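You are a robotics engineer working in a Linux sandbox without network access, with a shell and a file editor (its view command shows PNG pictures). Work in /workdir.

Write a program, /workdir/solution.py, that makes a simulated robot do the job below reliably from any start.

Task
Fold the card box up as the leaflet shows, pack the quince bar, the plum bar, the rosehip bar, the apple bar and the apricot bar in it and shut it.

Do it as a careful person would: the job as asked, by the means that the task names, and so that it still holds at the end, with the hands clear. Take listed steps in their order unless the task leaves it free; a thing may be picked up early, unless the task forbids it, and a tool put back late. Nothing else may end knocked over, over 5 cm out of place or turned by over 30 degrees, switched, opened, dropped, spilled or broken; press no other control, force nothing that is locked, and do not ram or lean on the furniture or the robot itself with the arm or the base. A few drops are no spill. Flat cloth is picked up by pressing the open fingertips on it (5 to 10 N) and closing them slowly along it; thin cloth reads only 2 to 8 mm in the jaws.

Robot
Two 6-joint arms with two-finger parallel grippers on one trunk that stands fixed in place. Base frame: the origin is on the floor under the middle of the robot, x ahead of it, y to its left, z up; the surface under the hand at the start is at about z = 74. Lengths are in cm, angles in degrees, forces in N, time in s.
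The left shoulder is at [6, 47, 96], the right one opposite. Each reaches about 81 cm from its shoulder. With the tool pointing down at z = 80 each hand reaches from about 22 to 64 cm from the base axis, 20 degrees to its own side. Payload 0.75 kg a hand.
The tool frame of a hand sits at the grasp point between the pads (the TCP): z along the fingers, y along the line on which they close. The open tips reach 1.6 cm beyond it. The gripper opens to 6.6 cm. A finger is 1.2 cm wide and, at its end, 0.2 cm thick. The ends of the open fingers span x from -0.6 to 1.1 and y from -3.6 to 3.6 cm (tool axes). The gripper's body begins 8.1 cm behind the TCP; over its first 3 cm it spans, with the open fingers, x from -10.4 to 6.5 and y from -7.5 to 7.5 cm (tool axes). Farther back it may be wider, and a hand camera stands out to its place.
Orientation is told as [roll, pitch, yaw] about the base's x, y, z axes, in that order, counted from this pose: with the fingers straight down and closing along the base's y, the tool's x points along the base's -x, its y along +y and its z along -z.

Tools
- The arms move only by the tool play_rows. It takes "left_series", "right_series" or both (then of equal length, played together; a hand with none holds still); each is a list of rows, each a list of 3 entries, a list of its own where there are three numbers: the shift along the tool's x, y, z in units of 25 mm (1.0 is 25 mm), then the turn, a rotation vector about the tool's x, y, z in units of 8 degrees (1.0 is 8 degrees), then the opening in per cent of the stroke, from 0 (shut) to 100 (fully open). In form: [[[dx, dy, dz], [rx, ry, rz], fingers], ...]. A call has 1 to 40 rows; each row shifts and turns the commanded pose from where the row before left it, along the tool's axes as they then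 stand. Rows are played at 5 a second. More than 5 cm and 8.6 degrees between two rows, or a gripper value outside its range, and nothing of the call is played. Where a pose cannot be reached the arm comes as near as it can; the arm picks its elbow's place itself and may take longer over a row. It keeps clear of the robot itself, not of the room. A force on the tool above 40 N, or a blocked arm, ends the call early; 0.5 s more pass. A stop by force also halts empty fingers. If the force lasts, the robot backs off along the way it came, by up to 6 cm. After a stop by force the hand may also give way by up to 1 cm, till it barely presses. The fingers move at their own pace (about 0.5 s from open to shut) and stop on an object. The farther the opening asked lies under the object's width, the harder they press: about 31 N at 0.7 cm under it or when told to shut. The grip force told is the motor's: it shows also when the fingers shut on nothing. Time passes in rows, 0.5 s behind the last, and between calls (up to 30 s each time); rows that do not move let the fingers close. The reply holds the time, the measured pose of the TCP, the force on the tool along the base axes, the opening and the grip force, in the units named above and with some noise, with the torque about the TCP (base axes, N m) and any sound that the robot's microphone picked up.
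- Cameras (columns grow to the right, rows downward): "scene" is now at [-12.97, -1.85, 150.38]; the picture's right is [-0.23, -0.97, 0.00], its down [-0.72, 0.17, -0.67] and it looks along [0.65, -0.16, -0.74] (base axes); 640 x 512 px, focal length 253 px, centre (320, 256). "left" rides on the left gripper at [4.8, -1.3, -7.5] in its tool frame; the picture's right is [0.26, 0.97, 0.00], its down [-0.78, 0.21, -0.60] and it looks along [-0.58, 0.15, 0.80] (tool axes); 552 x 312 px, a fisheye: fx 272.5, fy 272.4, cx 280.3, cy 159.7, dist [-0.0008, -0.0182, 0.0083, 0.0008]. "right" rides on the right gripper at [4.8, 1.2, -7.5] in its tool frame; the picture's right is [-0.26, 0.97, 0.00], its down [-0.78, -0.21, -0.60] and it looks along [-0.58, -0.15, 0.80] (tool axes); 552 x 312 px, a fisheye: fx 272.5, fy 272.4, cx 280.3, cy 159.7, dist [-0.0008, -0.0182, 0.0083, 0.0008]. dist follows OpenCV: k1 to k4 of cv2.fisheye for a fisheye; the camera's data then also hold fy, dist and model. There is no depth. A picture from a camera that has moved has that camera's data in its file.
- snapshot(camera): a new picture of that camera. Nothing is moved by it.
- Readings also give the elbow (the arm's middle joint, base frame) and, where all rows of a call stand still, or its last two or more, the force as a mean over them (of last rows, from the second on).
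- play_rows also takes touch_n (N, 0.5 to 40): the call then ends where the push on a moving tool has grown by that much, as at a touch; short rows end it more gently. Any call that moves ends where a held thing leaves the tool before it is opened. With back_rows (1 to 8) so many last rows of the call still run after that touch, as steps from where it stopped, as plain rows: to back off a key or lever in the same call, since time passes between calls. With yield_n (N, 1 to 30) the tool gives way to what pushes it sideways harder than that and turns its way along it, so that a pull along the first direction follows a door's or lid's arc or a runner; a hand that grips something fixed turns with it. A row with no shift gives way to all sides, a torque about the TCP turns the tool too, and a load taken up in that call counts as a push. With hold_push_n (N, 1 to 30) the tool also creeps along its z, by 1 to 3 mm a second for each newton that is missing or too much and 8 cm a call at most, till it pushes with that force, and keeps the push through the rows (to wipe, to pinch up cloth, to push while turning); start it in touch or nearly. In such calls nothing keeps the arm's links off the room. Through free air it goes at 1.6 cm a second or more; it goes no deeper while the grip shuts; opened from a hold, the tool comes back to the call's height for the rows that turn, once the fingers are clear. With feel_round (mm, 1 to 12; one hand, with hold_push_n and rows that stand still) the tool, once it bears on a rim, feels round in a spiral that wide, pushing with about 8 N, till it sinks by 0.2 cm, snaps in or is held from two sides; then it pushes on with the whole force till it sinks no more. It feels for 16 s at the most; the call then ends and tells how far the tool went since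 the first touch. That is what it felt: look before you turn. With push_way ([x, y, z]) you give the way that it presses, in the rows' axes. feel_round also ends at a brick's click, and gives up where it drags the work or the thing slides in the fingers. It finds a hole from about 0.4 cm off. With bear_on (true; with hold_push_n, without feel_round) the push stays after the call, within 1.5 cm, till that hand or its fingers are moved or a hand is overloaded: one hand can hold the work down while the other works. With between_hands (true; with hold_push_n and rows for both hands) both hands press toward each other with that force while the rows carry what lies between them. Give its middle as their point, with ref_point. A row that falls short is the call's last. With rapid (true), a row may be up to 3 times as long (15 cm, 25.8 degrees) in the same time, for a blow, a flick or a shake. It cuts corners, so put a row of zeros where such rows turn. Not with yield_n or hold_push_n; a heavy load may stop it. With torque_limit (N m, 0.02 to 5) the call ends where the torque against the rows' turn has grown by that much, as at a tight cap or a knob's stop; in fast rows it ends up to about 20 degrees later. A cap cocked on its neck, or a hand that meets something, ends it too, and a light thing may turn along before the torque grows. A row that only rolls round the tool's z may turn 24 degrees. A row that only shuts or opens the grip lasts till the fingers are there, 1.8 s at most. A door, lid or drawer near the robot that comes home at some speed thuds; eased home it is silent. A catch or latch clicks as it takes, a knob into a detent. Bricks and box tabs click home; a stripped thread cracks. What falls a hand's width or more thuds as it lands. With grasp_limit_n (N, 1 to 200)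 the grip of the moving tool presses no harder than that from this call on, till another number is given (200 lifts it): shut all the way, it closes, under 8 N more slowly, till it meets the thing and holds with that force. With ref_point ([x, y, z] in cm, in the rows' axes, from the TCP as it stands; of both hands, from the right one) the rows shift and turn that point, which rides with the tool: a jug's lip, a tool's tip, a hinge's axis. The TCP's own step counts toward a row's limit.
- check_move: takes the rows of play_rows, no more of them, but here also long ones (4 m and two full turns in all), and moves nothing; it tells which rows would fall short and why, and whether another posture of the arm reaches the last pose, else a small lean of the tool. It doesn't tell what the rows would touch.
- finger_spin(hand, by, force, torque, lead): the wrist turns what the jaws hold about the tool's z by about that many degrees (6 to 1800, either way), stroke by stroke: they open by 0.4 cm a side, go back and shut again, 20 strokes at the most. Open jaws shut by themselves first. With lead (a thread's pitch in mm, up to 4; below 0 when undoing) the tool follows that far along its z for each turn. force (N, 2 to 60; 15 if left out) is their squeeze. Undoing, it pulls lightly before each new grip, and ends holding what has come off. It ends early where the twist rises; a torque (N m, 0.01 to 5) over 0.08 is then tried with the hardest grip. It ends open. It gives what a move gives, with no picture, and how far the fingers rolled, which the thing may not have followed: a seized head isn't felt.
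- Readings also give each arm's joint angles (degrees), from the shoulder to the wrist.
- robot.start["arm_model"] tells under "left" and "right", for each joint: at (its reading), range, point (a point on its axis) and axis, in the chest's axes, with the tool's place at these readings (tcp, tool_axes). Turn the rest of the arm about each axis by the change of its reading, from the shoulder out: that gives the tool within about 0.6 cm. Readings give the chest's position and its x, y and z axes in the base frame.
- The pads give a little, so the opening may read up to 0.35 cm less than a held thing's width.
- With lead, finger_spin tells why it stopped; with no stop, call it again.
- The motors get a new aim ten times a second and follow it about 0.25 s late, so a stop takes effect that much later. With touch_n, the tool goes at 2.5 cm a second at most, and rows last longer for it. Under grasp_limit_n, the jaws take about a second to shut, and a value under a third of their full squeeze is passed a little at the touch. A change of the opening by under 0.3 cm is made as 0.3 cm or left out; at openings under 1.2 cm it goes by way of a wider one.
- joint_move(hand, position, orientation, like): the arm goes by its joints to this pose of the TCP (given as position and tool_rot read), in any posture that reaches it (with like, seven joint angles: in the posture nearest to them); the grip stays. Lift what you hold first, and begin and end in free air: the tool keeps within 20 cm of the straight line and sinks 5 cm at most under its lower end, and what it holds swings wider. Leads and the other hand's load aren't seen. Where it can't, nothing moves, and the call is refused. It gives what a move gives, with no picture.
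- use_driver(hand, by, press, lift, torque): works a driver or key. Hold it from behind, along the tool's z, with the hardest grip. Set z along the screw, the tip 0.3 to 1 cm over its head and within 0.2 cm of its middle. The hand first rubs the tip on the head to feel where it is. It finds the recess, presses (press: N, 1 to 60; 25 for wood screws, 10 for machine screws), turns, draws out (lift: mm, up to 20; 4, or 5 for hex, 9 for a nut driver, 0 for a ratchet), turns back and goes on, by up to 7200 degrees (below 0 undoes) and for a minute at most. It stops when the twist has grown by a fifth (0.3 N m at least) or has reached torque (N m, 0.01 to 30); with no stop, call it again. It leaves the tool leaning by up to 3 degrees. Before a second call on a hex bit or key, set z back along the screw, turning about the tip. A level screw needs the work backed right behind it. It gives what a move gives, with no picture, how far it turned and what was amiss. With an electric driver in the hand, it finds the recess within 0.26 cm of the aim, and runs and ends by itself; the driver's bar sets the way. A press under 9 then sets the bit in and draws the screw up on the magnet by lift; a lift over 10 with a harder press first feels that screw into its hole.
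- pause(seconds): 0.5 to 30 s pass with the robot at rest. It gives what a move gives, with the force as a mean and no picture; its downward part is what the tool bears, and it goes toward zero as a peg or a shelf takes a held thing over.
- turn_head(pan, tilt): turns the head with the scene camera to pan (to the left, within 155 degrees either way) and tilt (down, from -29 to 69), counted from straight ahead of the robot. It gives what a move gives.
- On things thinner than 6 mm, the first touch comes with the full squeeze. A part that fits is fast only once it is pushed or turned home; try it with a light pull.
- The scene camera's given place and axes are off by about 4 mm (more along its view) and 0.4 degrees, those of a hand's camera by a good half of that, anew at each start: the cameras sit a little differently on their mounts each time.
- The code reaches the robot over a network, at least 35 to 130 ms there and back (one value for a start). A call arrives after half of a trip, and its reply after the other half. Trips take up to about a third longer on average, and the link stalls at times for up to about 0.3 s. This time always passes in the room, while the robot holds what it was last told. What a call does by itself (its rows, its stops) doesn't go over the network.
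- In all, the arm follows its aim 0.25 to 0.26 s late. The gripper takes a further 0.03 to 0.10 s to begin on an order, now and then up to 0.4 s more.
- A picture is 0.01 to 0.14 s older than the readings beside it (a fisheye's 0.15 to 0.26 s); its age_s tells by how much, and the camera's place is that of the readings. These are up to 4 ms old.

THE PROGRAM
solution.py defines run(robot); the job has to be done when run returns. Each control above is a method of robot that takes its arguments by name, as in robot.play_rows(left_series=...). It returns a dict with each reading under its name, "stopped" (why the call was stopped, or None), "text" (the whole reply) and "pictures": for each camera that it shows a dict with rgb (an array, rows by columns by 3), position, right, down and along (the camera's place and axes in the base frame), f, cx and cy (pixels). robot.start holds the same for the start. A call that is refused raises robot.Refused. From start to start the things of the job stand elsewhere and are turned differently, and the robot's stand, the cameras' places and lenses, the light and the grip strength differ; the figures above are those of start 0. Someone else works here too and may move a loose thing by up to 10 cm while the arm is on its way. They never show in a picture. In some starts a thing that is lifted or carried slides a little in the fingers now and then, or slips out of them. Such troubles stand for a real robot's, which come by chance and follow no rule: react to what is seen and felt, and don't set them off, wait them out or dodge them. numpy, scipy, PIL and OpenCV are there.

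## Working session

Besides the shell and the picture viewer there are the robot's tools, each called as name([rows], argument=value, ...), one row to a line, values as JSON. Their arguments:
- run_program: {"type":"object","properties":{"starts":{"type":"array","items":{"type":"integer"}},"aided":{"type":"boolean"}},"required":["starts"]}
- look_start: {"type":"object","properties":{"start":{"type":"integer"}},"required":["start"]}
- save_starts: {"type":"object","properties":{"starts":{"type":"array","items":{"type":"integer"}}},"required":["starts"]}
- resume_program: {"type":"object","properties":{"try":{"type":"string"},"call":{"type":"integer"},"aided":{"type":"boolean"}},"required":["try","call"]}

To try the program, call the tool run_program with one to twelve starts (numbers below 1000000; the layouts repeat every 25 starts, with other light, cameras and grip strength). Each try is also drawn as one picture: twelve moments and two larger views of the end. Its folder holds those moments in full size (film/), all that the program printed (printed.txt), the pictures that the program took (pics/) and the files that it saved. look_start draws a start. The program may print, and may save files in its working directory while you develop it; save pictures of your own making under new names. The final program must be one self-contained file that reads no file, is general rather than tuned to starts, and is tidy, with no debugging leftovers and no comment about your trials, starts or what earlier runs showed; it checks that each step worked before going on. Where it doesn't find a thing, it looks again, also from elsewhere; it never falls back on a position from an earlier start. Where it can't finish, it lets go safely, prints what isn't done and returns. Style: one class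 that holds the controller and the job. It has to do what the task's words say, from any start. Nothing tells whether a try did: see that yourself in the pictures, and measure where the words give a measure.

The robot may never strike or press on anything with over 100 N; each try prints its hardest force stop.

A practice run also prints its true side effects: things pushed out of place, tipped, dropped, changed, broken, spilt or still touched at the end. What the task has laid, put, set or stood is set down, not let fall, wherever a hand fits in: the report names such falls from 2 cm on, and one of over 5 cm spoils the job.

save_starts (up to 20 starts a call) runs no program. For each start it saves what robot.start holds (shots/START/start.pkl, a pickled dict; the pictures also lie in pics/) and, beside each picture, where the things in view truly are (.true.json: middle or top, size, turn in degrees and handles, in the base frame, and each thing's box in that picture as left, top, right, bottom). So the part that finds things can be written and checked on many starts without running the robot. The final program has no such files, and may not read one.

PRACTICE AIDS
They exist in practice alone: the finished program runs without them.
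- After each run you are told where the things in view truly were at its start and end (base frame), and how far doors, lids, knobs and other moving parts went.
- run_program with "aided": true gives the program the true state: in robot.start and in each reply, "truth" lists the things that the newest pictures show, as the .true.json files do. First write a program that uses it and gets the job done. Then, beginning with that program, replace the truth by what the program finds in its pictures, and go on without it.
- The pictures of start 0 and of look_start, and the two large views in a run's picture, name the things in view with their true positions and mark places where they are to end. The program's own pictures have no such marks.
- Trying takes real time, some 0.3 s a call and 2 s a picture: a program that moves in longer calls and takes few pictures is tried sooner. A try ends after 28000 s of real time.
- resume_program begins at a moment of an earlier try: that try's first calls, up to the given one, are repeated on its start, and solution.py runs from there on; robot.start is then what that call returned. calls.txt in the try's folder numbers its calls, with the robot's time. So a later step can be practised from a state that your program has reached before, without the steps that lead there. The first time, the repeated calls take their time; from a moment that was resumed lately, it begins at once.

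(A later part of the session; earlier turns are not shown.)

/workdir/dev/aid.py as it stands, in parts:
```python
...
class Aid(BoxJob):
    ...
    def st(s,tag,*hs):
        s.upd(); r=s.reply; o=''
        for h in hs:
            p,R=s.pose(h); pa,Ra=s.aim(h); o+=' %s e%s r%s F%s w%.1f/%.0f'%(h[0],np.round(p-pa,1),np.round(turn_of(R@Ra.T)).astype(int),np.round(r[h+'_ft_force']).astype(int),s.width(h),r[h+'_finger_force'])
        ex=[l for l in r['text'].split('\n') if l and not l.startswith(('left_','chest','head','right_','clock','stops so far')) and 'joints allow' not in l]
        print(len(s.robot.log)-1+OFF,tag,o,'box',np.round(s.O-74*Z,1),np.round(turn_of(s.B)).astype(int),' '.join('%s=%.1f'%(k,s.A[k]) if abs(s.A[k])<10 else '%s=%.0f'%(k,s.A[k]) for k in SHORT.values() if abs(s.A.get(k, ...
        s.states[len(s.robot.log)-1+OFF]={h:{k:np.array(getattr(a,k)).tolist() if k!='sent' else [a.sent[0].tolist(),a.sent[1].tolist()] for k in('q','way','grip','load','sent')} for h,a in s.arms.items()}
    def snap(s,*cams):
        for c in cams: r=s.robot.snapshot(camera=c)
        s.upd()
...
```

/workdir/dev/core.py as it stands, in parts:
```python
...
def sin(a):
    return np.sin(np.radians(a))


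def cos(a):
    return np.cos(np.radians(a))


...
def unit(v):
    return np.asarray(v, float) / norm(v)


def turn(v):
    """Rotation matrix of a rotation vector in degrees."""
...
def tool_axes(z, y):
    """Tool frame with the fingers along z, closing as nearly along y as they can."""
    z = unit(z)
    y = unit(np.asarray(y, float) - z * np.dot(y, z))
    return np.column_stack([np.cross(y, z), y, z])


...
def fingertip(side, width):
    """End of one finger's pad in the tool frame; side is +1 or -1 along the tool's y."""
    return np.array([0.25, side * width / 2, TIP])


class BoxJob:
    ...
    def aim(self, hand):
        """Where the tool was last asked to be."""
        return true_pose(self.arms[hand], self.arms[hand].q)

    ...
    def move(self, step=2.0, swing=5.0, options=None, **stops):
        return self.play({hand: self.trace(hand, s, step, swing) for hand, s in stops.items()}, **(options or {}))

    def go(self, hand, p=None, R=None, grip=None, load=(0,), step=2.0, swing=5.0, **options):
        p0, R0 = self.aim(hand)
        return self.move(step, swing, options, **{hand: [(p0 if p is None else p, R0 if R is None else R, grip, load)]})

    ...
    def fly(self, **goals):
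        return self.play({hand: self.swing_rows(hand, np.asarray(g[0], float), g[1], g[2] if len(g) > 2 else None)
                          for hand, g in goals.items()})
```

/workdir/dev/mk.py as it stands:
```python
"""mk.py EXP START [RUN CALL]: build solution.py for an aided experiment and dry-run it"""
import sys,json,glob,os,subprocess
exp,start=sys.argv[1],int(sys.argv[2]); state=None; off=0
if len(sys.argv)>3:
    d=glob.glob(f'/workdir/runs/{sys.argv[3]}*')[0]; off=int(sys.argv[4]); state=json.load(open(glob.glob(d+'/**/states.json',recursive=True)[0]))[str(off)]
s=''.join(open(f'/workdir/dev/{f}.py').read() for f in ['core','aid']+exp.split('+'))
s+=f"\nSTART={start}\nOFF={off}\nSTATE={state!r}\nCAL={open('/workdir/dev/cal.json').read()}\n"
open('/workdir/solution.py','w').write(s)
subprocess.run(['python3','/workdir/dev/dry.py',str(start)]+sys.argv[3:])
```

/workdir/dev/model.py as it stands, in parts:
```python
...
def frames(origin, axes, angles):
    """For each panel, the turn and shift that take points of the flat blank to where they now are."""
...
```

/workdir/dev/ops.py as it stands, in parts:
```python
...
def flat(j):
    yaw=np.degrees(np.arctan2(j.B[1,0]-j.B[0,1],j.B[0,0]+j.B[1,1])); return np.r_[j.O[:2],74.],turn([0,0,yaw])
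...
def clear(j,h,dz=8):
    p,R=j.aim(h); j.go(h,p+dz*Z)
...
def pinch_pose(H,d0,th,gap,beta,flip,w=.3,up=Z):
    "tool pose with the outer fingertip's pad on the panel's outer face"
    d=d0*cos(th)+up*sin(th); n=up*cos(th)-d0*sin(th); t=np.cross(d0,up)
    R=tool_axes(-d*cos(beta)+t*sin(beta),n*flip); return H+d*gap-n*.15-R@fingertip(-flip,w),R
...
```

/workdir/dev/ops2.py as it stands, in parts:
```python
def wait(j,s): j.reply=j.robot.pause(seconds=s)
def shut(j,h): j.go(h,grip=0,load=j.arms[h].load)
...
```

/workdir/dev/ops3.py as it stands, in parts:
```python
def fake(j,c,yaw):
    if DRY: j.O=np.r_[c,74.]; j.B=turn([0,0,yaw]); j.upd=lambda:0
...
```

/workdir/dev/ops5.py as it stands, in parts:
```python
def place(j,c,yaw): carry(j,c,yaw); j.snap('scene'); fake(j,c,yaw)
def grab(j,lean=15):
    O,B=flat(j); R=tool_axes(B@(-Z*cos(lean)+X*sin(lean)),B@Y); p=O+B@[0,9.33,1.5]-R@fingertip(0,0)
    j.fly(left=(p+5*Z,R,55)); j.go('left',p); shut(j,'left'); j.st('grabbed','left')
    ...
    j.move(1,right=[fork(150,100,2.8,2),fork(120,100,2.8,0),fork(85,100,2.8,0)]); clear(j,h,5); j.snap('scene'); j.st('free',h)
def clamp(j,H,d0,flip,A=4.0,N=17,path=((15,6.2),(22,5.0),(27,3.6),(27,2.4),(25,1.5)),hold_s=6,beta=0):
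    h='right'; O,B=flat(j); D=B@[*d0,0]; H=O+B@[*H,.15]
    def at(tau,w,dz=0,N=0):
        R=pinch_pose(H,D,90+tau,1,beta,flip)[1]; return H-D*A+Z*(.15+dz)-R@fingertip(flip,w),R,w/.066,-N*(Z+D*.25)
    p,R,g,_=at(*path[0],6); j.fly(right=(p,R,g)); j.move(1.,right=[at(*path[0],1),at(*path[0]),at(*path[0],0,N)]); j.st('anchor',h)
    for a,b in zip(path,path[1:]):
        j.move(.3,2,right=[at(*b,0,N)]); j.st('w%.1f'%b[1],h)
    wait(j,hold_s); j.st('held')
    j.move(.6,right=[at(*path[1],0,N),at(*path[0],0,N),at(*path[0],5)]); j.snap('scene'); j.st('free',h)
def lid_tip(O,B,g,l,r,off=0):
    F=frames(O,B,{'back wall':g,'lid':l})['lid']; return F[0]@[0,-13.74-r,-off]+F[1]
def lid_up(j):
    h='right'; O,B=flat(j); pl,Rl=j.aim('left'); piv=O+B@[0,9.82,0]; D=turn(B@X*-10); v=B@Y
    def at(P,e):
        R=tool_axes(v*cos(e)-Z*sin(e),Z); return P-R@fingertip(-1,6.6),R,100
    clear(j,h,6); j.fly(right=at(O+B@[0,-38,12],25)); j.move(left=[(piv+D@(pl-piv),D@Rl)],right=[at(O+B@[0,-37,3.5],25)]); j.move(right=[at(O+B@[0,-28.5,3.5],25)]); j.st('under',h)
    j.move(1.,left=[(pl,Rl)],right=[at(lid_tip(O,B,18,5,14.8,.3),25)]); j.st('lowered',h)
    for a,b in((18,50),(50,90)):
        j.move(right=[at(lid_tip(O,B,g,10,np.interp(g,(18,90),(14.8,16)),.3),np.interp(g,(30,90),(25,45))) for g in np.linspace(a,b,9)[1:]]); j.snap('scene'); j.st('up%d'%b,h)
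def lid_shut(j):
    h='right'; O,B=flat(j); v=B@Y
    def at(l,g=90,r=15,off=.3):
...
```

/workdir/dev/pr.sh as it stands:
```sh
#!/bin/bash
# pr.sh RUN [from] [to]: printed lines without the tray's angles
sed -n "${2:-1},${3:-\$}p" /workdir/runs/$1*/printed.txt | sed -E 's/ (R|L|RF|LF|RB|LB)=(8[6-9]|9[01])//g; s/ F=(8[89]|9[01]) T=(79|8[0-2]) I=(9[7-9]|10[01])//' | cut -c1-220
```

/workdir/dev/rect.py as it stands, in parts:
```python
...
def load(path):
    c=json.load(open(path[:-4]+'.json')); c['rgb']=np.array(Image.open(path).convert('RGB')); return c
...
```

```bash
cd /workdir; dev/pr.sh 053
```

```text
202 anchor  r e[-0.3  0.   0. ] r[0 1 0] F[ 5 -2 23] w6.0/0 box [37.6 -4.   0.1] [  1   0 -14] LW=83 Fl=100
203 w5.0  r e[-0.3  0.   0.1] r[ 1  1 -1] F[ 5 -2  9] w4.8/0 box [37.6 -4.   0.1] [  0   0 -14] B=0.4 LW=99 Fl=100
204 w3.6  r e[-0.1  0.   0.1] r[ 2  2 -2] F[  2 -10  22] w3.5/0 box [37.6 -4.   0.1] [  0   0 -14] B=0.3 LW=128 Fl=100
205 w2.4  r e[-0.   0.   0.2] r[ 2  1 -1] F[ 6 -8 20] w2.3/0 box [37.6 -4.   0.1] [  0   0 -14] B=0.3 LW=155 Fl=100
206 w1.5  r e[-0.   0.1  0.1] r[ 2  1 -1] F[ -6 -11  17] w1.4/0 box [37.6 -4.   0.1] [  0   0 -14] B=0.3 LW=168 Fl=100
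207 held  box [37.6 -4.   0.1] [  0   0 -14] B=0.3 LW=168 Fl=100
209 free  r e[0.3 0.3 0.2] r[1 0 0] F[-1  1 -7] w6.2/0 box [37.6 -3.9  0.1] [  0   0 -14] B=0.3 LW=100 Fl=100
210 carried  l e[ 0.   0.2 -0.3] r[1 0 0] F[-6 10  5] w0.8/33 box [38.  -7.8  0.1] [0 0 1] RW=96 LW=100 Fl=100
215 under  r e[ 0.   0.5 -0. ] r[1 0 0] F[ 7 -3 -8] w6.6/0 box [38.  -7.6  1.6] [-9  0  1] Lid=-1.2 RW=96 LW=100 Fl=100
216 lowered  r e[0.2 0.3 0.1] r[1 0 0] F[ 7 -3 -8] w6.6/1 box [38.3 -7.9  0.5] [-1  0  2] Lid=9.5 RW=96 LW=100 Fl=100
218 up50  r e[ 0.2 -0.   0.1] r[1 0 0] F[-2 -2 -7] w6.6/0 box [38.4 -8.1  0.8] [-2  0  2] Lid=13 RW=96 LW=100 Fl=100
220 up90  r e[ 0.2 -0.1  0.2] r[1 0 0] F[-8 -6 -2] w6.6/0 box [38.4 -8.1  0.6] [-2  0  2] Lid=11 RW=96 LW=100 Fl=100
222 l40  r e[ 0.3 -0.2  0.2] r[1 0 0] F[ -9 -10  -1] w6.6/1 box [38.4 -8.   0.5] [-1  0  2] Lid=37 RW=96 LW=100 Fl=100
224 left off  box [38.3 -6.5  0. ] [0 0 2] Lid=33 RW=96 LW=100 Fl=97
225 l70  r e[ 0.2 -0.   0.4] r[0 0 0] F[ -9 -12   0] w6.6/0 box [38.3 -6.5  0. ] [0 0 2] Lid=64 RW=96 LW=100 Fl=97
226 l78  r e[0.2 0.1 0.4] r[0 0 0] F[-10 -13   1] w6.6/0 box [38.3 -6.5  0. ] [0 0 2] Lid=73 RW=96 LW=100 Fl=97
227 l83  r e[0.2 0.2 0.5] r[0 0 0] F[-7 -8  3] w6.6/0 box [38.4 -6.4  0. ] [0 0 2] Lid=78 RW=96 LW=100 Fl=97
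228 l90  r e[0.1 0.1 0.3] r[0 0 0] F[2 1 4] w6.6/0 box [38.4 -6.4  0. ] [0 0 2] Lid=87 RW=96 LW=100 Fl=97
229 l92  r e[0.1 0.  0.2] r[0 1 0] F[-3 -4  5] w6.6/0 box [38.4 -6.4  0. ] [0 0 2] Lid=90 RW=96 LW=100 Fl=97
232 held  r e[-0. -0.  0.] r[0 1 0] F[-2 -1  3] w6.6/0 box [38.4 -6.4  0. ] [0 0 2] Lid=91 RW=96 LW=100 Fl=97
234 free  box [38.4 -6.1  0. ] [0 0 2] Lid=65 RW=96 LW=100 Fl=97
237 later  box [38.4 -6.1  0. ] [0 0 2] Lid=64 RW=96 LW=100 Fl=97
```

```bash
cd /workdir
python3 - <<'E'
import json,glob,numpy as np
names=set()
for s in range(25):
    t={}
    for c in('scene','left','right'):
        for x in json.load(open(f'shots/{s}/pics/000_{c}.true.json'))['things']: t[x['name']]=x
    names|={k for k in t if 'card box' not in k}
    o=''
    for k in('quince','plum','rosehip','apple','apricot'):
        if k+' bar' not in t: o+=' ----'; continue
        c=np.array(t[k+' bar']['centre'][:2]); dl=np.hypot(*(c-[6,47])); dr=np.hypot(*(c-[6,-47]))
        o+=' (%2.0f,%3.0f|%2.0f%s)'%(*c,dl,'/%2.0f'%dr if dl>60 else '   ')
    print('%2d'%s,o)
print(names); print(t['plum bar'])
E
```

```text
 0  (36,  8|49   ) (48, 10|56   ) (33, 20|39   ) (52, 28|50   ) (38, 29|37   )
 1  (53, 13|58   ) (31, 19|38   ) (28, -3|55   ) (48,  3|61/66) (58,  3|68/72)
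 2  (29,  3|49   ) (28, 18|36   ) (47,  5|59   ) (36, 15|44   ) (50, 11|57   )
 3  (49, 10|56   ) (32, 12|43   ) (54, 29|52   ) (32, 21|37   ) (53, 19|55   )
 4  (44, 29|42   ) (65, 11|69/83) (32, 10|46   ) (53,  5|63/70) (41,  4|55   )
 5  (43, 22|45   ) (31, 14|42   ) (60, 16|62/83) (37,  4|53   ) (54, -1|68/67)
 6  (50, 14|55   ) (60, 19|61/86) (30, 18|38   ) (42, 38|37   ) (38, 12|47   )
 7  (56, 10|62/76) (30, 12|42   ) (47,  6|58   ) (41, 20|44   ) (30,  3|50   )
 8  (31, -4|57   ) (36, 10|48   ) (44, -2|62/59) (45, 10|54   ) (54, -3|70/65)
 9  (47, -3|65/60) (39, -7|63/52) (64, -8|80/70) (33, 15|41   ) (62,  9|68/79)
10  (32, -0|54   ) (41,  6|54   ) (42, 24|43   ) (47, -5|66/59) (32, 19|38   )
11  (30, 15|40   ) (36, 22|38   ) (55, 27|53   ) (42, 12|50   ) (56, 17|58   )
12  (42,  7|54   ) (30,  2|51   ) (52, 19|53   ) (50,  8|59   ) (52, -3|68/64)
13  (30, 12|42   ) (52, 24|52   ) (46, 15|51   ) (33, 23|36   ) (59, -2|72/70)
14  (35,  9|47   ) (30, -7|59   ) (37,  2|55   ) (41, 20|44   ) (46,  4|59   )
15  (28,  8|45   ) (37,  8|50   ) (59, -8|76/66) (44, 24|45   ) (51,  6|61/70)
16  (34, -1|56   ) (31, 22|36   ) (46, -2|63/60) (57,  0|69/70) (43, 19|46   )
17  (28, 38|24   ) (28, 21|34   ) (51, 30|48   ) (39, 19|43   ) (52, 16|55   )
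18  (32, 14|42   ) (43, 20|46   ) (34, -4|58   ) (42,  8|53   ) (53,  2|65/68)
19  (50, -5|68/61) (36,  5|51   ) (30, 19|37   ) (47, 11|54   ) (58,  8|65/76)
20  (40,  7|52   ) (30, 12|42   ) (51, 26|49   ) (38, 27|38   ) (51, -2|67/64)
21  (44,  5|57   ) (48, 19|51   ) (58, 10|64/78) (32,  8|47   ) (53,  2|65/68)
22  (28, 12|41   ) (51, -7|70/60) (38, -4|60/54) (38, 11|48   ) (51,  9|59   )
23  (49, 11|56   ) (38,  5|53   ) (40, 12|49   ) (32, 20|37   ) (55, -2|69/67)
24  (37, 18|42   ) (39,  9|50   ) (30, -2|54   ) (50, -1|65/63) (54, 13|59   )
{'iron ring weight', 'plum bar', 'quince bar', 'apple bar', 'rosehip bar', 'apricot bar'}
{'name': 'plum bar', 'centre': [39.2, 9.3, 74.9], 'size': [4.4, 5.8, 1.8], 'yaw': -72.0, 'tilt': 0, 'foot_top_z': [74.0, 75.8], 'box': [463, 9, 502, 65]}
```

```bash
cd /workdir; grep -l "iron ring" shots/*/pics/*.true.json | tr '\n' ' '; python3 - <<'E'
import json,glob
for f in sorted(glob.glob('shots/*/pics/*.true.json')):
    for x in json.load(open(f))['things']:
        if 'iron' in x['name']: print(f,x)
E
```

```text
shots/9/pics/000_left.true.json shots/9/pics/000_right.true.json shots/9/pics/000_scene.true.json shots/9/pics/000_left.true.json {'name': 'iron ring weight', 'centre': [37.0, 68.2, 75.3], 'size': [5.6, 5.6, 2.7], 'yaw': -90.0, 'tilt': 0, 'foot_top_z': [74.0, 76.7], 'box': [280, 12, 327, 58]}
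shots/9/pics/000_right.true.json {'name': 'iron ring weight', 'centre': [37.0, 68.2, 75.3], 'size': [5.6, 5.6, 2.7], 'yaw': -90.0, 'tilt': 0, 'foot_top_z': [74.0, 76.7]}
shots/9/pics/000_scene.true.json {'name': 'iron ring weight', 'centre': [37.0, 68.2, 75.3], 'size': [5.6, 5.6, 2.7], 'yaw': -90.0, 'tilt': 0, 'foot_top_z': [74.0, 76.7], 'box': [105, 287, 128, 305]}
```

```bash
cd /workdir
cat > dev/ops6.py <<'E'

def twist(j,H,d0,piv,roll,beta=0,flip=1,th0=38,th1=112,gap=1.0,r=2.0,hold_s=5):
    h='right'; O,B=flat(j); pl,Rl=j.aim('left'); H=np.array([*H,.15]); d0=np.array([*d0,0.]); piv=O+B@[*piv,0]
    def lifted(t):
        D=turn(B@np.cross(d0,Z)*roll*t); return piv+D@(pl-piv),D@Rl,piv+D@(O-piv),D@B
    def at(O,B,th,w=.3,gap=gap,dz=0):
        p,R=pinch_pose(O+B@(H+dz*Z),B@d0,th,gap,beta,flip,.3,B@Z); return p-R[:,1]*flip*(w-.3)/2,R
    p1,R1,O1,B1=lifted(1); p,R=at(O1,B1,th0,5)
    j.fly(right=(p-R[:,2]*6+B@d0*2+2*Z,R,75)); j.move(left=[lifted(t)[:2] for t in(.3,.6,1)])
    p,R=at(O1,B1,th0,5,dz=.5)
    j.move(1.,right=[(p+B1@d0*4.5+B1@Z*1.5,R),(p,R)])
    j.move(.5,right=[(*at(O1,B1,th0,1.5),23)]); shut(j,h); j.st('close','left',h)
    L=[];Rr=[]
    for t in np.linspace(0,1,12)[1:]:
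        a,b,O2,B2=lifted(1-t); L.append((a,b)); Rr.append(at(O2,B2,th0+(90-th0)*t,dz=.2))
    j.move(3,8,left=L,right=Rr)
    if th1>120: j.go(h,grip=25); j.go(h,*at(O,B,90,gap=r)); shut(j,h)
    else: r=gap
    j.move(right=[at(O,B,t,gap=r) for t in np.linspace(90,th1,int((th1-90)/5)+2)[1:]]); j.st('fold','left',h); wait(j,hold_s)
    j.move(3,7,right=[at(O,B,t,gap=r) for t in np.linspace(th1,.585*th1+5,9)[1:]]); j.go(h,grip=30); p,R=j.aim(h); j.move(right=[(p-R[:,2]*4,R),(p-R[:,2]*4+4*Z,R)]); j.snap('scene'); j.st('free',h)
def bar_pose(c,a,tilt,z=.6):
    R=tool_axes(a*sin(tilt)-Z*cos(tilt),np.cross(Z,a)); return c+z*Z-R@fingertip(0,0)+a*.0,R
def pack(j,name,slot):
    h='left'; O,B=flat(j); t=j.T0[name+' bar']; c=np.r_[t['centre'][:2],74]; a=turn([0,0,t['yaw']])@Y
    if a@(c-j.arms[h].shoulder)<0: a=-a
    p,R=bar_pose(c,a,20); j.fly(left=(p+7*Z,R,100)); j.go(h,p); j.go(h,grip=0,grasp_limit_n=6); j.st('got '+name,h); clear(j,h,8)
    p,R=bar_pose(O+B@[*slot,.3],-B@Y,20); j.fly(left=(p+7*Z,R)); j.move(1.,left=[(p+Z,R),(p,R)]); j.go(h,grip=78); j.st('put',h); clear(j,h,8)
def lid_at(O,B,tot,u,l,r):
    g=min(tot-10,90) ; F=frames(O,B,{'back wall':g,'lid':tot-g})['lid']; return F[0]@[u,-13.74-l,.15+r]+F[1],F[0]@Z
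def tuck(j):
    O,B=flat(j); u,v=B@X,B@Y
    def right(tot,ub,l=12.5):
        P,n=lid_at(O,B,tot,ub,l,2.3); e=np.interp(tot,(70,125,180),(15,42,68)); z=unit((v*cos(e)-Z*sin(e))*cos(26)-u*sin(26))
        a=unit(n-z*(n@z)); b=np.cross(z,a); b*=np.sign(b@u); k=np.clip(2.45/6.6/(a@n),-1,1); y=a*k+b*np.sqrt(1-k*k)
        R=tool_axes(z,-y); return P-R@fingertip(-1,6.6),R,100
    def left(tot,ub,l=12.5):
        P,n=lid_at(O,B,tot,-ub-.15,l,2.3); R=tool_axes(u*.57-v*.15-Z*.8,v); return P-R@fingertip(0,0),R,0
    p,R,_=right(62,11.5); j.fly(right=(p-R[:,2]*7+u*2,R,100)); j.move(right=[right(t,11.5) for t in np.linspace(62,122,13)]); j.snap('scene','right'); j.st('pushed','right')
    j.go('left',grip=40); clear(j,'left',8); j.snap('scene'); j.st('let go'); O,B=flat(j); u,v=B@X,B@Y
    p,R,_=left(122,13); j.fly(left=(p+v*6,R,0)); j.move(left=[left(122,13),left(122,11.3)],right=[right(122,11.3)]); j.st('ready','left','right')
    j.move(.5,left=[(*left(122,8.4),3*u)],right=[(*right(122,8.4),-3*u)]); j.snap('scene','left'); j.st('squeezed','left','right')
    for a,b in((122,140),(140,156)):
        T=np.linspace(a,b,7)[1:]; j.move(left=[(*left(t,8.4),3*u) for t in T],right=[(*right(t,8.4),-3*u) for t in T]); j.snap('scene'); j.st('down%d'%b,'left','right')
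    j.move(1.,left=[left(156,11.5)],right=[right(156,11.5)]); clear(j,'left',8); j.snap('scene'); j.st('let go','right')
    j.move(right=[right(t,11.5) for t in np.linspace(156,180,9)[1:]]); j.go('right',load=-5*Z); j.snap('scene'); j.st('pressed','right'); wait(j,8); clear(j,'right',12); j.snap('scene','right'); j.st('free')
    wait(j,20); j.snap('scene','right'); j.st('later')
E
cat > dev/g3.py <<'E'
def main(j):
    j.snap('scene'); j.T0=dict(j.T)
    for k,c,y in(('quince',(30.2,12.1),-94),('plum',(52.4,24.4),-158),('rosehip',(45.8,14.8),-52),('apple',(32.7,23.3),-172)): j.T0[k+' bar']=dict(centre=c,yaw=y)
    fake(j,(36,-4),10)
    twist(j,(-8.71,-23),(-1,0),(11.9,0),20,beta=-10,flip=-1)
    twist(j,(0,-32.1),(0,-1),(0,9.82),10,beta=0,flip=1,th1=138); clamp(j,(0,-32.1),(0,-1),1)
    place(j,(40,-4),-18)
    twist(j,(8.71,-23),(1,0),(-10.3,0),20,beta=-10,flip=1)
    place(j,(35,-1.5),-5); lid_up(j); wait(j,5); p,R=j.aim('right'); j.move(right=[(p-12*Y-2*Z,R),(p-16*Y+6*Z,R)]); j.snap('scene'); j.st('lid up')
    j.go('left',grip=40); clear(j,'left',8); j.snap('scene'); j.st('left off')
    for k,s in(('quince',(0,0)),('apple',(-5.1,-4.2)),('rosehip',(5.1,-4.2)),('plum',(-5.1,3.8))): pack(j,k,s)
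    j.snap('scene'); j.go('left',grasp_limit_n=200); j.st('packed'); grab(j); place(j,(35,-5),-10); tuck(j)
E
python3 dev/mk.py model+ops+ops2+ops3+ops5+ops6+g3 13 051 132
```

```text
dry ok 46 lines {'right': 58.2, 'rightq5': 12, 'left': 58.0, 'leftq5': 20}
  WARN deck right @main:564/twist:533 1.1
  WARN far left @main:570/pack:540 -0.9
  WARN far left @pack:540/clear:351 -1.0
  WARN deck left @main:571/tuck:556 1.4
  WARN deck left @main:571/tuck:557 1.4
  WARN far right @main:571/tuck:558 -0.2
  WARN far right @tuck:558/clear:351 -1.2
```

resume_program(try="051_start13", call=132, aided=true)

```text
start 13: the program ran to its end; ended at 549 s after 136 calls; force stops 0; side effects: none; picture: runs/054_start13/film.png
truly, at the start (base frame, cm): card box middle [39.9, -11.9, 74.1], turned -167.0 degrees; quince bar middle [30.2, 12.1, 74.9], turned -94.0 degrees; card box inside top [40.0, -12.0, 74.3], turned -167.0 degrees; plum bar middle [52.4, 24.4, 74.9], turned -158.0 degrees; rosehip bar middle [45.9, 14.6, 74.9], turned -54.0 degrees; apple bar middle [32.7, 23.3, 74.9], turned -172.0 degrees; apricot bar middle [59.1, -1.7, 74.9], turned -130.0 degrees; card box right front ear middle [26.3, -2.9, 74.1], turned to 0.0 degrees (shut 90.0, open 0.0); card box front wall middle [37.2, -0.5, 74.1], turned to -0.0 degrees (shut 90.0, open 0.0); card box wall top middle [36.7, 1.9, 74.1], turned to 0.0 degrees (shut 90.0, open 0.0); card box right side middle [29.0, -14.5, 74.1], turned to 0.0 degrees (shut 90.0, open 0.0); card box inner wall middle [36.1, 4.1, 74.1], turned to 0.0 degrees (shut 90.0, open 0.0); card box left front ear middle [48.1, 2.3, 74.1], turned to 0.0 degrees (shut 90.0, open 0.0); card box right back ear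 middle [31.7, -25.8, 74.1], turned to 0.0 degrees (shut 90.0, open 0.0); card box left side middle [50.8, -9.3, 74.1], turned to 0.0 degrees (shut 90.0, open 0.0); card box back wall middle [42.6, -23.3, 74.1], turned to -0.0 degrees (shut 90.0, open 0.0)
truly, at the end (base frame, cm): card box middle [35.0, -5.0, 74.1], turned 170.0 degrees; quince bar middle [35.8, -4.1, 75.2], turned 155.0 degrees; card box inside top [35.0, -5.1, 74.3], turned 170.0 degrees; plum bar middle [52.9, 29.9, 74.9], turned -159.0 degrees; rosehip bar middle [39.0, -9.7, 75.2], turned 170.0 degrees; apple bar middle [29.5, -8.2, 75.2], turned 169.0 degrees; apricot bar middle [59.1, -1.7, 74.9], turned -130.0 degrees; card box left side middle [44.1, -6.6, 76.2], turned to 88.5 degrees (shut 90.0, open 0.0); card box right side middle [26.0, -3.4, 76.2], turned to 88.5 degrees (shut 90.0, open 0.0); card box left front ear middle [43.2, 3.1, 76.3], turned to 89.5 degrees (shut 90.0, open 0.0); card box wall top middle [36.7, 4.2, 78.3], turned to 80.7 degrees (shut 90.0, open 0.0); card box right front ear middle [30.1, 5.4, 76.3], turned to 89.5 degrees (shut 90.0, open 0.0); card box inner wall middle [36.6, 3.9, 76.3], turned to 98.1 degrees (shut 90.0, open 0.0); card box left back ear middle [40.2, -15.4, 76.2], turned to 89.0 degrees (shut 90.0, open 0.0); card box front wall middle [36.7, 4.6, 76.2], turned to 89.3 degrees (shut 90.0, open 0.0); card box right back ear middle [26.7, -13.0, 76.2], turned to 89.3 degrees (shut 90.0, open 0.0)
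truly, parts that move: card box right front ear turns from 90 (shut) to 0 (open) degrees: 0 at the start, 0 to 90 on the way, 89.5 at the end; card box front wall turns from 90 (shut) to 0 (open) degrees: -0 at the start, -0 to 90.6 on the way, 89.3 at the end; card box wall top turns from 90 (shut) to 0 (open) degrees: 0 at the start, 0 to 81.7 on the way, 80.7 at the end; card box right side turns from 90 (shut) to 0 (open) degrees: 0 at the start, 0 to 88.7 on the way, 88.5 at the end; card box inner wall turns from 90 (shut) to 0 (open) degrees: 0 at the start, 0 to 100.1 on the way, 98.1 at the end; card box left front ear turns from 90 (shut) to 0 (open) degrees: 0 at the start, 0 to 90 on the way, 89.5 at the end; card box right back ear turns from 90 (shut) to 0 (open) degrees: 0 at the start, 0 to 89.4 on the way, 89.3 at the end; card box left side turns from 90 (shut) to 0 (open) degrees: 0 at the start, 0 to 88.7 on the way, 88.5 at the end
 LB=89 F=89 T=81 I=98 B=35 Lid=-1.4 RW=64 LW=65 Fl=71
231 put  l e[ 0.2 -0.  -0.2] r[0 0 0] F[ 1 -2  5] w5.1/0 box [34.9 -3.   0. ] [ 0  0 -2] R=88 L=88 RF=90 LF=90 RB=89 LB=89 F=89 T=81 I=98 B=34 Lid=-1.4 RW=64 LW=65 Fl=71
234 packed  box [34.8 -2.9  0. ] [ 0  0 -2] R=88 L=88 RF=90 LF=90 RB=89 LB=89 F=89 T=81 I=98 B=34 Lid=-1.4 RW=64 LW=65 Fl=71
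237 grabbed  l e[ 0.   0.1 -0.2] r[0 0 0] F[ 0 -1  4] w0.8/33 box [34.8 -2.7  0. ] [ 0  0 -2] R=88 L=88 RF=90 LF=90 RB=89 LB=89 F=90 T=82 I=99 B=34 Lid=-1.4 RW=64 LW=65 Fl=71
238 carried  l e[ 0.1  0.2 -0.2] r[1 0 0] F[-7 10  4] w0.8/33 box [35.  -4.9  0. ] [  0   0 -10] R=88 L=88 RF=90 LF=90 RB=89 LB=89 F=90 T=82 I=99 B=34 Lid=-1.4 RW=64 LW=65 Fl=71
243 pushed  r e[-0.   0.1 -0. ] r[1 0 0] F[-12  -6   1] w6.6/0 box [35. -5.  0.] [  0   0 -10] R=88 L=88 RF=90 LF=90 RB=89 LB=89 F=90 T=82 I=99 B=34 Lid=-1.4 RW=64 LW=65 Fl=71
246 let go  box [35. -5.  0.] [  0   0 -10] R=88 L=88 RF=90 LF=90 RB=89 LB=89 F=89 T=81 I=98 B=34 Lid=-1.4 RW=64 LW=65 Fl=71
248 ready  l e[ 0.3 -0.2 -0.1] r[ 0 -1  0] F[-2  9  1] w0.0/24 r e[-0.2  0.1 -0.4] r[0 1 0] F[14  6 -4] w6.6/0 box [35. -5.  0.] [  0   0 -10] R=88 L=88 RF=90 LF=90 RB=89 LB=89 F=89 T=81 I=98 B=34 Lid=-1.4 RW=64 LW=65 Fl=71
251 squeezed  l e[1.9 0.3 0.1] r[ 1 -1  1] F[-4 11  1] w0.0/24 r e[-1.4  0.8 -0.4] r[0 1 2] F[13  8 -4] w6.6/0 box [35. -5.  0.] [  0   0 -10] R=88 L=88 RF=90 LF=90 RB=89 LB=89 F=89 T=81 I=98 B=34 Lid=-1.4 RW=64 LW=65 Fl=71
253 down140  l e[ 1.6  0.4 -0.1] r[ 1 -2  1] F[-1 -3  3] w0.0/24 r e[-1.5  0.9 -0.3] r[0 2 2] F[11  8 -4] w6.6/0 box [35. -5.  0.] [  0   0 -10] R=88 L=88 RF=90 LF=90 RB=89 LB=89 F=89 T=81 I=98 B=34 Lid=-1.4 RW=64 LW=65 Fl=71
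255 down156  l e[1.5 0.4 0.1] r[ 1 -1  1] F[ 0 -3  5] w0.0/24 r e[-1.4  1.   0.1] r[1 1 2] F[-12 -10   2] w6.6/0 box [35. -5.  0.] [  0   0 -10] R=88 L=88 RF=90 LF=90 RB=89 LB=89 F=89 T=81 I=98 B=34 Lid=-1.4 RW=64 LW=65 Fl=71
258 let go  r e[ 0.1 -0.  -0.1] r[0 1 0] F[-14  -7   3] w6.6/0 box [35. -5.  0.] [  0   0 -10] R=88 L=88 RF=90 LF=90 RB=89 LB=89 F=89 T=81 I=98 B=34 Lid=-1.4 RW=64 LW=65 Fl=71
261 pressed  r e[ 0.3 -0.4 -0.8] r[-1 -1  1] F[3 2 3] w6.6/0 box [35. -5.  0.] [  0   0 -10] R=88 L=88 RF=90 LF=90 RB=89 LB=89 F=89 T=81 I=98 B=34 Lid=-1.4 RW=64 LW=65 Fl=71
265 free  box [35. -5.  0.] [  0   0 -10] R=88 L=88 RF=90 LF=90 RB=89 LB=89 F=89 T=81 I=98 B=34 Lid=-1.4 RW=64 LW=65 Fl=71
268 later  box [35. -5.  0.] [  0   0 -10] R=88 L=88 RF=90 LF=90 RB=89 LB=89 F=89 T=81 I=98 B=34 Lid=-1.4 RW=64 LW=65 Fl=71
```

```bash
cd /workdir; dev/pr.sh 054 | grep -v "^[0-9]* w[0-9]" | head -32
```

```text
138 close  l e[ 0.4  0.1 -0.2] r[0 0 0] F[-7  9  1] w0.8/33 r e[0.4 0.4 0.2] r[1 0 0] F[-4 -4  2] w0.3/33 box [37.5 -3.6  4. ] [ 0 18 10] Lid=1.9 RW=31
140 fold  l e[ 0.2  0.1 -0.3] r[0 0 0] F[ 2 -1  4] w0.8/33 r e[0.8 0.5 0.9] r[ 2 -1  0] F[-4 -2 16] w0.2/33 box [36.4 -3.7  0.1] [ 0  0 11] RW=110
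145 free  r e[0.3 0.2 0.2] r[1 0 0] F[ 0 -3 -6] w2.0/0 box [36.4 -3.7  0.1] [ 0  0 11] RW=64
150 close  l e[ 0.1  0.3 -0.4] r[0 0 0] F[ 3 -7 -5] w0.8/33 r e[-0.1  0.2 -0.2] r[1 1 0] F[ 6 -2 -2] w0.7/6 box [36.2 -3.4  1.5] [-9 -1 10] Lid=2.1 RW=64 LW=1.4
155 fold  l e[ 0.3  0.3 -0.1] r[1 0 0] F[-4  9  3] w0.8/33 r e[ 0.4 -0.6 -0. ] r[ 0  0 -1] F[ -8 -11   4] w0.2/33 box [36.5 -3.6  0.2] [ 1  0 10] Lid=1.7 RW=64 LW=1.4
160 free  r e[ 0.   0.2 -0.1] r[1 0 0] F[-2  0 -7] w2.0/0 box [36.3 -3.9  0.1] [ 1  0 10] RW=64 LW=1.4 Fl=79
162 anchor  r e[-0.3  0.5 -0.1] r[ 2  1 -2] F[ 2 -9 27] w5.9/0 box [36.3 -3.9  0.1] [ 1  0 10] RW=64 LW=1.4 Fl=79
167 held  box [36.3 -3.9  0.1] [ 1  0 10] RW=64 LW=1.4 Fl=89
169 free  r e[-0.   0.3 -0.1] r[1 0 0] F[-2  1 -6] w6.2/0 box [36.3 -3.9  0.1] [ 1  0 10] RW=64 LW=1.4 Fl=70
170 carried  l e[ 0.1  0.2 -0.3] r[0 0 0] F[-9 10  3] w0.8/33 box [39.8 -3.8  0. ] [  0   0 -18] RW=64 LW=1.4 Fl=70
176 close  l e[-0.2 -0.  -0.4] r[ 1  0 -1] F[ 5 -7 -6] w0.8/33 r e[-0.1  0.  -0.2] r[1 1 0] F[11  1 -1] w0.4/33 box [38.6 -3.6  3.2] [ -2 -18 -19] Lid=-0.8 RW=64 LW=24 Fl=70
178 fold  l e[ 0.5  0.3 -0.1] r[0 0 0] F[-8 10  2] w0.8/33 r e[0.3 0.8 1.2] r[ 2 -1  0] F[-4 -1 14] w0.2/33 box [40.2 -3.6  0.2] [  0   1 -17] RW=64 LW=112 Fl=70
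183 free  r e[ 0.   0.3 -0.2] r[1 0 0] F[-3  0 -6] w2.0/0 box [40.3 -3.7  0.2] [  0   1 -17] RW=64 LW=65 Fl=70
184 carried  l e[ 0.1  0.1 -0.1] r[0 0 0] F[ 1 -1  3] w0.8/33 box [34.6 -1.7  0.2] [ 0  1 -5] RW=64 LW=65 Fl=70
189 under  r e[0.1 0.5 0.2] r[1 0 0] F[ 3 -2 -8] w6.6/0 box [34.6 -1.7  0.2] [ 0  1 -6] Lid=-1.1 RW=64 LW=65 Fl=70
190 lowered  r e[0.1 0.3 0.1] r[1 0 0] F[ 5 -1 -9] w6.6/0 box [34.6 -1.7  0.2] [ 0  1 -6] Lid=9.4 RW=64 LW=65 Fl=70
192 up50  r e[ 0.1 -0.1  0.2] r[1 0 0] F[-2 -3 -8] w6.6/0 box [35.  -1.9  0.8] [-2  0 -5] Lid=13 RW=64 LW=65 Fl=70
194 up90  r e[ 0.1 -0.1  0.1] r[0 0 0] F[-8 -8 -2] w6.6/0 box [35.  -1.9  0.7] [-2  0 -5] Lid=11 RW=64 LW=65 Fl=70
197 lid up  box [35.  -1.9  0.3] [ 0  0 -5] Lid=11 RW=64 LW=65 Fl=71
200 left off  box [35.  -1.9  0. ] [ 0  0 -5] Lid=11 RW=64 LW=65 Fl=71
203 got quince  l e[ 0.2  0.2 -0.1] r[0 0 0] F[ 0 -2  2] w4.2/6 box [35.2 -3.1  0. ] [ 0  0 -3] Lid=-1.4 RW=64 LW=65 Fl=71
207 put  l e[ 0.   0.2 -0.3] r[1 0 0] F[-2  2  4] w5.2/0 box [35.2 -3.1  0. ] [ 0  0 -3] B=35 Lid=-1.4 RW=64 LW=65 Fl=71
211 got apple  l e[ 0.1 -0.1  0. ] r[0 0 0] F[ 1 -1  4] w4.3/8 box [35.2 -3.1  0. ] [ 0  0 -3] B=35 Lid=-1.4 RW=64 LW=65 Fl=71
215 put  l e[ 0.1  0.1 -0.2] r[0 0 0] F[0 0 4] w5.1/0 box [34.7 -3.1  0. ] [ 0  0 -3] B=35 Lid=-1.4 RW=64 LW=65 Fl=71
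219 got rosehip  l e[ 0.  -0.  -0.4] r[0 0 0] F[ 0 -3  3] w4.2/6 box [34.7 -3.1  0. ] [ 0  0 -3] B=35 Lid=-1.4 RW=64 LW=65 Fl=71
223 put  l e[-0.1 -0.1 -0.4] r[0 0 0] F[0 1 4] w5.2/0 box [35.2 -3.1  0. ] [ 0  0 -3] B=35 Lid=-1.4 RW=64 LW=65 Fl=71
227 got plum  l e[-0.1 -0.2 -0.4] r[0 0 0] F[-5  2  3] w0.0/2 box [35.2 -3.1  0. ] [ 0  0 -3] B=35 Lid=-1.4 RW=64 LW=65 Fl=71
231 put  l e[ 0.2 -0.  -0.2] r[0 0 0] F[ 1 -2  5] w5.1/0 box [34.9 -3.   0. ] [ 0  0 -2] B=34 Lid=-1.4 RW=64 LW=65 Fl=71
234 packed  box [34.8 -2.9  0. ] [ 0  0 -2] B=34 Lid=-1.4 RW=64 LW=65 Fl=71
237 grabbed  l e[ 0.   0.1 -0.2] r[0 0 0] F[ 0 -1  4] w0.8/33 box [34.8 -2.7  0. ] [ 0  0 -2] B=34 Lid=-1.4 RW=64 LW=65 Fl=71
238 carried  l e[ 0.1  0.2 -0.2] r[1 0 0] F[-7 10  4] w0.8/33 box [35.  -4.9  0. ] [  0   0 -10] B=34 Lid=-1.4 RW=64 LW=65 Fl=71
243 pushed  r e[-0.   0.1 -0. ] r[1 0 0] F[-12  -6   1] w6.6/0 box [35. -5.  0.] [  0   0 -10] B=34 Lid=-1.4 RW=64 LW=65 Fl=71
```

```bash
cd /workdir; dev/pr.sh 054 6 13; python3 - <<'E'
import pickle
L=pickle.load(open('/workdir/runs/054_start13/log.pkl','rb'))
for i in (28,29,30,31,32,33,34,35,36,37):
    r=L[i][2]; t={x['name']:x for x in r.get('truth',[])}
    print(i+132,L[i][0],r.get('right_position'),r.get('right_tool_rot'),{k[9:]:(round(t[k]['now']),t[k]['pivot']) for k in t if 'flap' in k})
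E
```

```text
160 free  r e[ 0.   0.2 -0.1] r[1 0 0] F[-2  0 -7] w2.0/0 box [36.3 -3.9  0.1] [ 1  0 10] RW=64 LW=1.4 Fl=79
162 anchor  r e[-0.3  0.5 -0.1] r[ 2  1 -2] F[ 2 -9 27] w5.9/0 box [36.3 -3.9  0.1] [ 1  0 10] RW=64 LW=1.4 Fl=79
163 w5.0  r e[-0.3  0.4 -0.1] r[ 4  1 -4] F[-10 -18  28] w4.7/0 box [36.3 -3.9  0.1] [ 1  0 10] RW=64 LW=1.4 Fl=104
164 w3.6  r e[-0.3  0.5 -0.1] r[ 4  1 -4] F[ -9 -18  30] w3.4/0 box [36.3 -3.9  0.1] [ 1  0 10] RW=64 LW=1.4 Fl=139
165 w2.4  r e[-0.3  0.5 -0. ] r[ 4  1 -4] F[ -6 -17  30] w2.1/0 box [36.3 -3.9  0.1] [ 1  0 10] RW=64 LW=1.4 Fl=162
166 w1.5  r e[-0.3  0.5 -0. ] r[ 4  1 -4] F[ 6 -6 19] w1.3/0 box [36.3 -3.9  0.1] [ 1  0 10] RW=64 LW=1.4 Fl=91
167 held  box [36.3 -3.9  0.1] [ 1  0 10] RW=64 LW=1.4 Fl=89
169 free  r e[-0.   0.3 -0.1] r[1 0 0] F[-2  1 -6] w6.2/0 box [36.3 -3.9  0.1] [ 1  0 10] RW=64 LW=1.4 Fl=70
160 snapshot None None {'lid flap': (79, [41.8, -35.5, 74.1])}
161 play_rows [41.33, -33.95, 82.41] [-12.2, 2.0, 10.2] {'lid flap': (79, [41.8, -35.5, 74.2])}
162 play_rows [41.22, -33.81, 76.49] [-11.1, 2.0, 7.9] {'lid flap': (79, [41.8, -35.5, 74.1])}
163 play_rows [40.99, -33.05, 76.51] [-16.8, 2.6, 6.2] {'lid flap': (104, [41.8, -35.5, 74.1])}
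164 play_rows [40.88, -32.25, 76.37] [-21.5, 2.9, 5.9] {'lid flap': (139, [41.8, -35.5, 74.1])}
165 play_rows [40.8, -31.67, 76.15] [-21.6, 2.6, 5.8] {'lid flap': (162, [41.8, -35.5, 74.1])}
166 play_rows [40.75, -31.33, 75.96] [-19.7, 2.5, 6.1] {'lid flap': (91, [41.8, -35.5, 74.1])}
167 pause [40.75, -31.34, 75.97] [-19.5, 2.5, 6.2] {'lid flap': (89, [41.8, -35.5, 74.1])}
168 play_rows [41.49, -33.93, 81.46] [-12.0, 2.0, 10.0] {'lid flap': (70, [41.6, -35.5, 74.2])}
169 snapshot None None {'lid flap': (70, [41.6, -35.5, 74.2])}
```

```bash
cd /workdir; python3 - <<'E'
s=open('dev/ops5.py').read()
s=s.replace("A=4.0,N=17,path=((15,6.2),(22,5.0),(27,3.6),(27,2.4),(25,1.5))","A=4.1,N=14,path=((15,6.4),(22,5.0),(25,3.7),(20,2.8),(10,2.2))").replace("D*.25","D*.15*(w<6)")
s=s.replace("""np.interp(g,(30,90),(25,45))) for g in np.linspace(a,b,9)[1:]]); j.snap('scene'); j.st('up%d'%b,h)""","""np.interp(g,(30,90),(25,45))) for g in np.linspace(a,b,9)[1:]]); j.snap('scene'); j.st('up%d'%b,h)
    j.move(right=[at(lid_tip(O,B,90,25,16,.3),45)]); wait(j,6)
    j.move(right=[at(lid_tip(O,B,g,l,16,.3),e) for g,l,e in((80,20,40),(65,15,33),(48,10,25))]); p,R=j.aim(h); j.move(right=[(p-R[:,2]*7-Z,R),(p-R[:,2]*9+6*Z,R)])""")
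open('dev/ops5.py','w').write(s)
s=open('dev/ops6.py').read()
s=s.replace("l=12.5","l=14").replace("right(62,11.5)","right(50,11.5)").replace("np.linspace(62,122,13)","np.linspace(50,122,15)").replace("(70,125,180),(15,42,68)","(70,125,180),(15,42,60)").replace("3*u","4*u")
open('dev/ops6.py','w').write(s)
E
cat > dev/g3.py <<'E'
def main(j):
    j.snap('scene'); j.T0=dict(j.T)
    for k,c,y in(('quince',(30.2,12.1),-94),('plum',(52.4,24.4),-158),('rosehip',(45.8,14.8),-52),('apple',(32.7,23.3),-172)): j.T0[k+' bar']=dict(centre=c,yaw=y)
    fake(j,(36,-4),10)
    clamp(j,(0,-32.1),(0,-1),1)
    place(j,(40,-4),-18)
    twist(j,(8.71,-23),(1,0),(-10.3,0),20,beta=-10,flip=1,th1=115)
    place(j,(35,-1.5),-5); lid_up(j); j.snap('scene','right'); j.st('lid up')
    j.go('left',grip=40); clear(j,'left',8); j.snap('scene'); j.st('left off')
    for k,s in(('quince',(0,0)),('apple',(-5.1,-4.2)),('rosehip',(5.1,-4.2)),('plum',(-5.1,3.8))): pack(j,k,s)
    j.snap('scene'); j.go('left',grasp_limit_n=200); j.st('packed'); grab(j); place(j,(35,-7),-10); tuck(j)
E
sed -i "s/    h='left'; O,B=flat(j); t=j.T0\[name+' bar'\]/    h='left'; j.snap('scene'); O,B=flat(j); t=j.T.get(name+' bar') or j.T0[name+' bar']/" dev/ops6.py
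python3 dev/mk.py model+ops+ops2+ops3+ops5+ops6+g3 13 054 160
```

```text
dry ok 40 lines {'right': 56.3, 'rightq5': 12, 'left': 58.0, 'leftq5': 20}
  WARN far left @main:571/pack:542 -0.9
  WARN far left @pack:542/clear:351 -1.0
```

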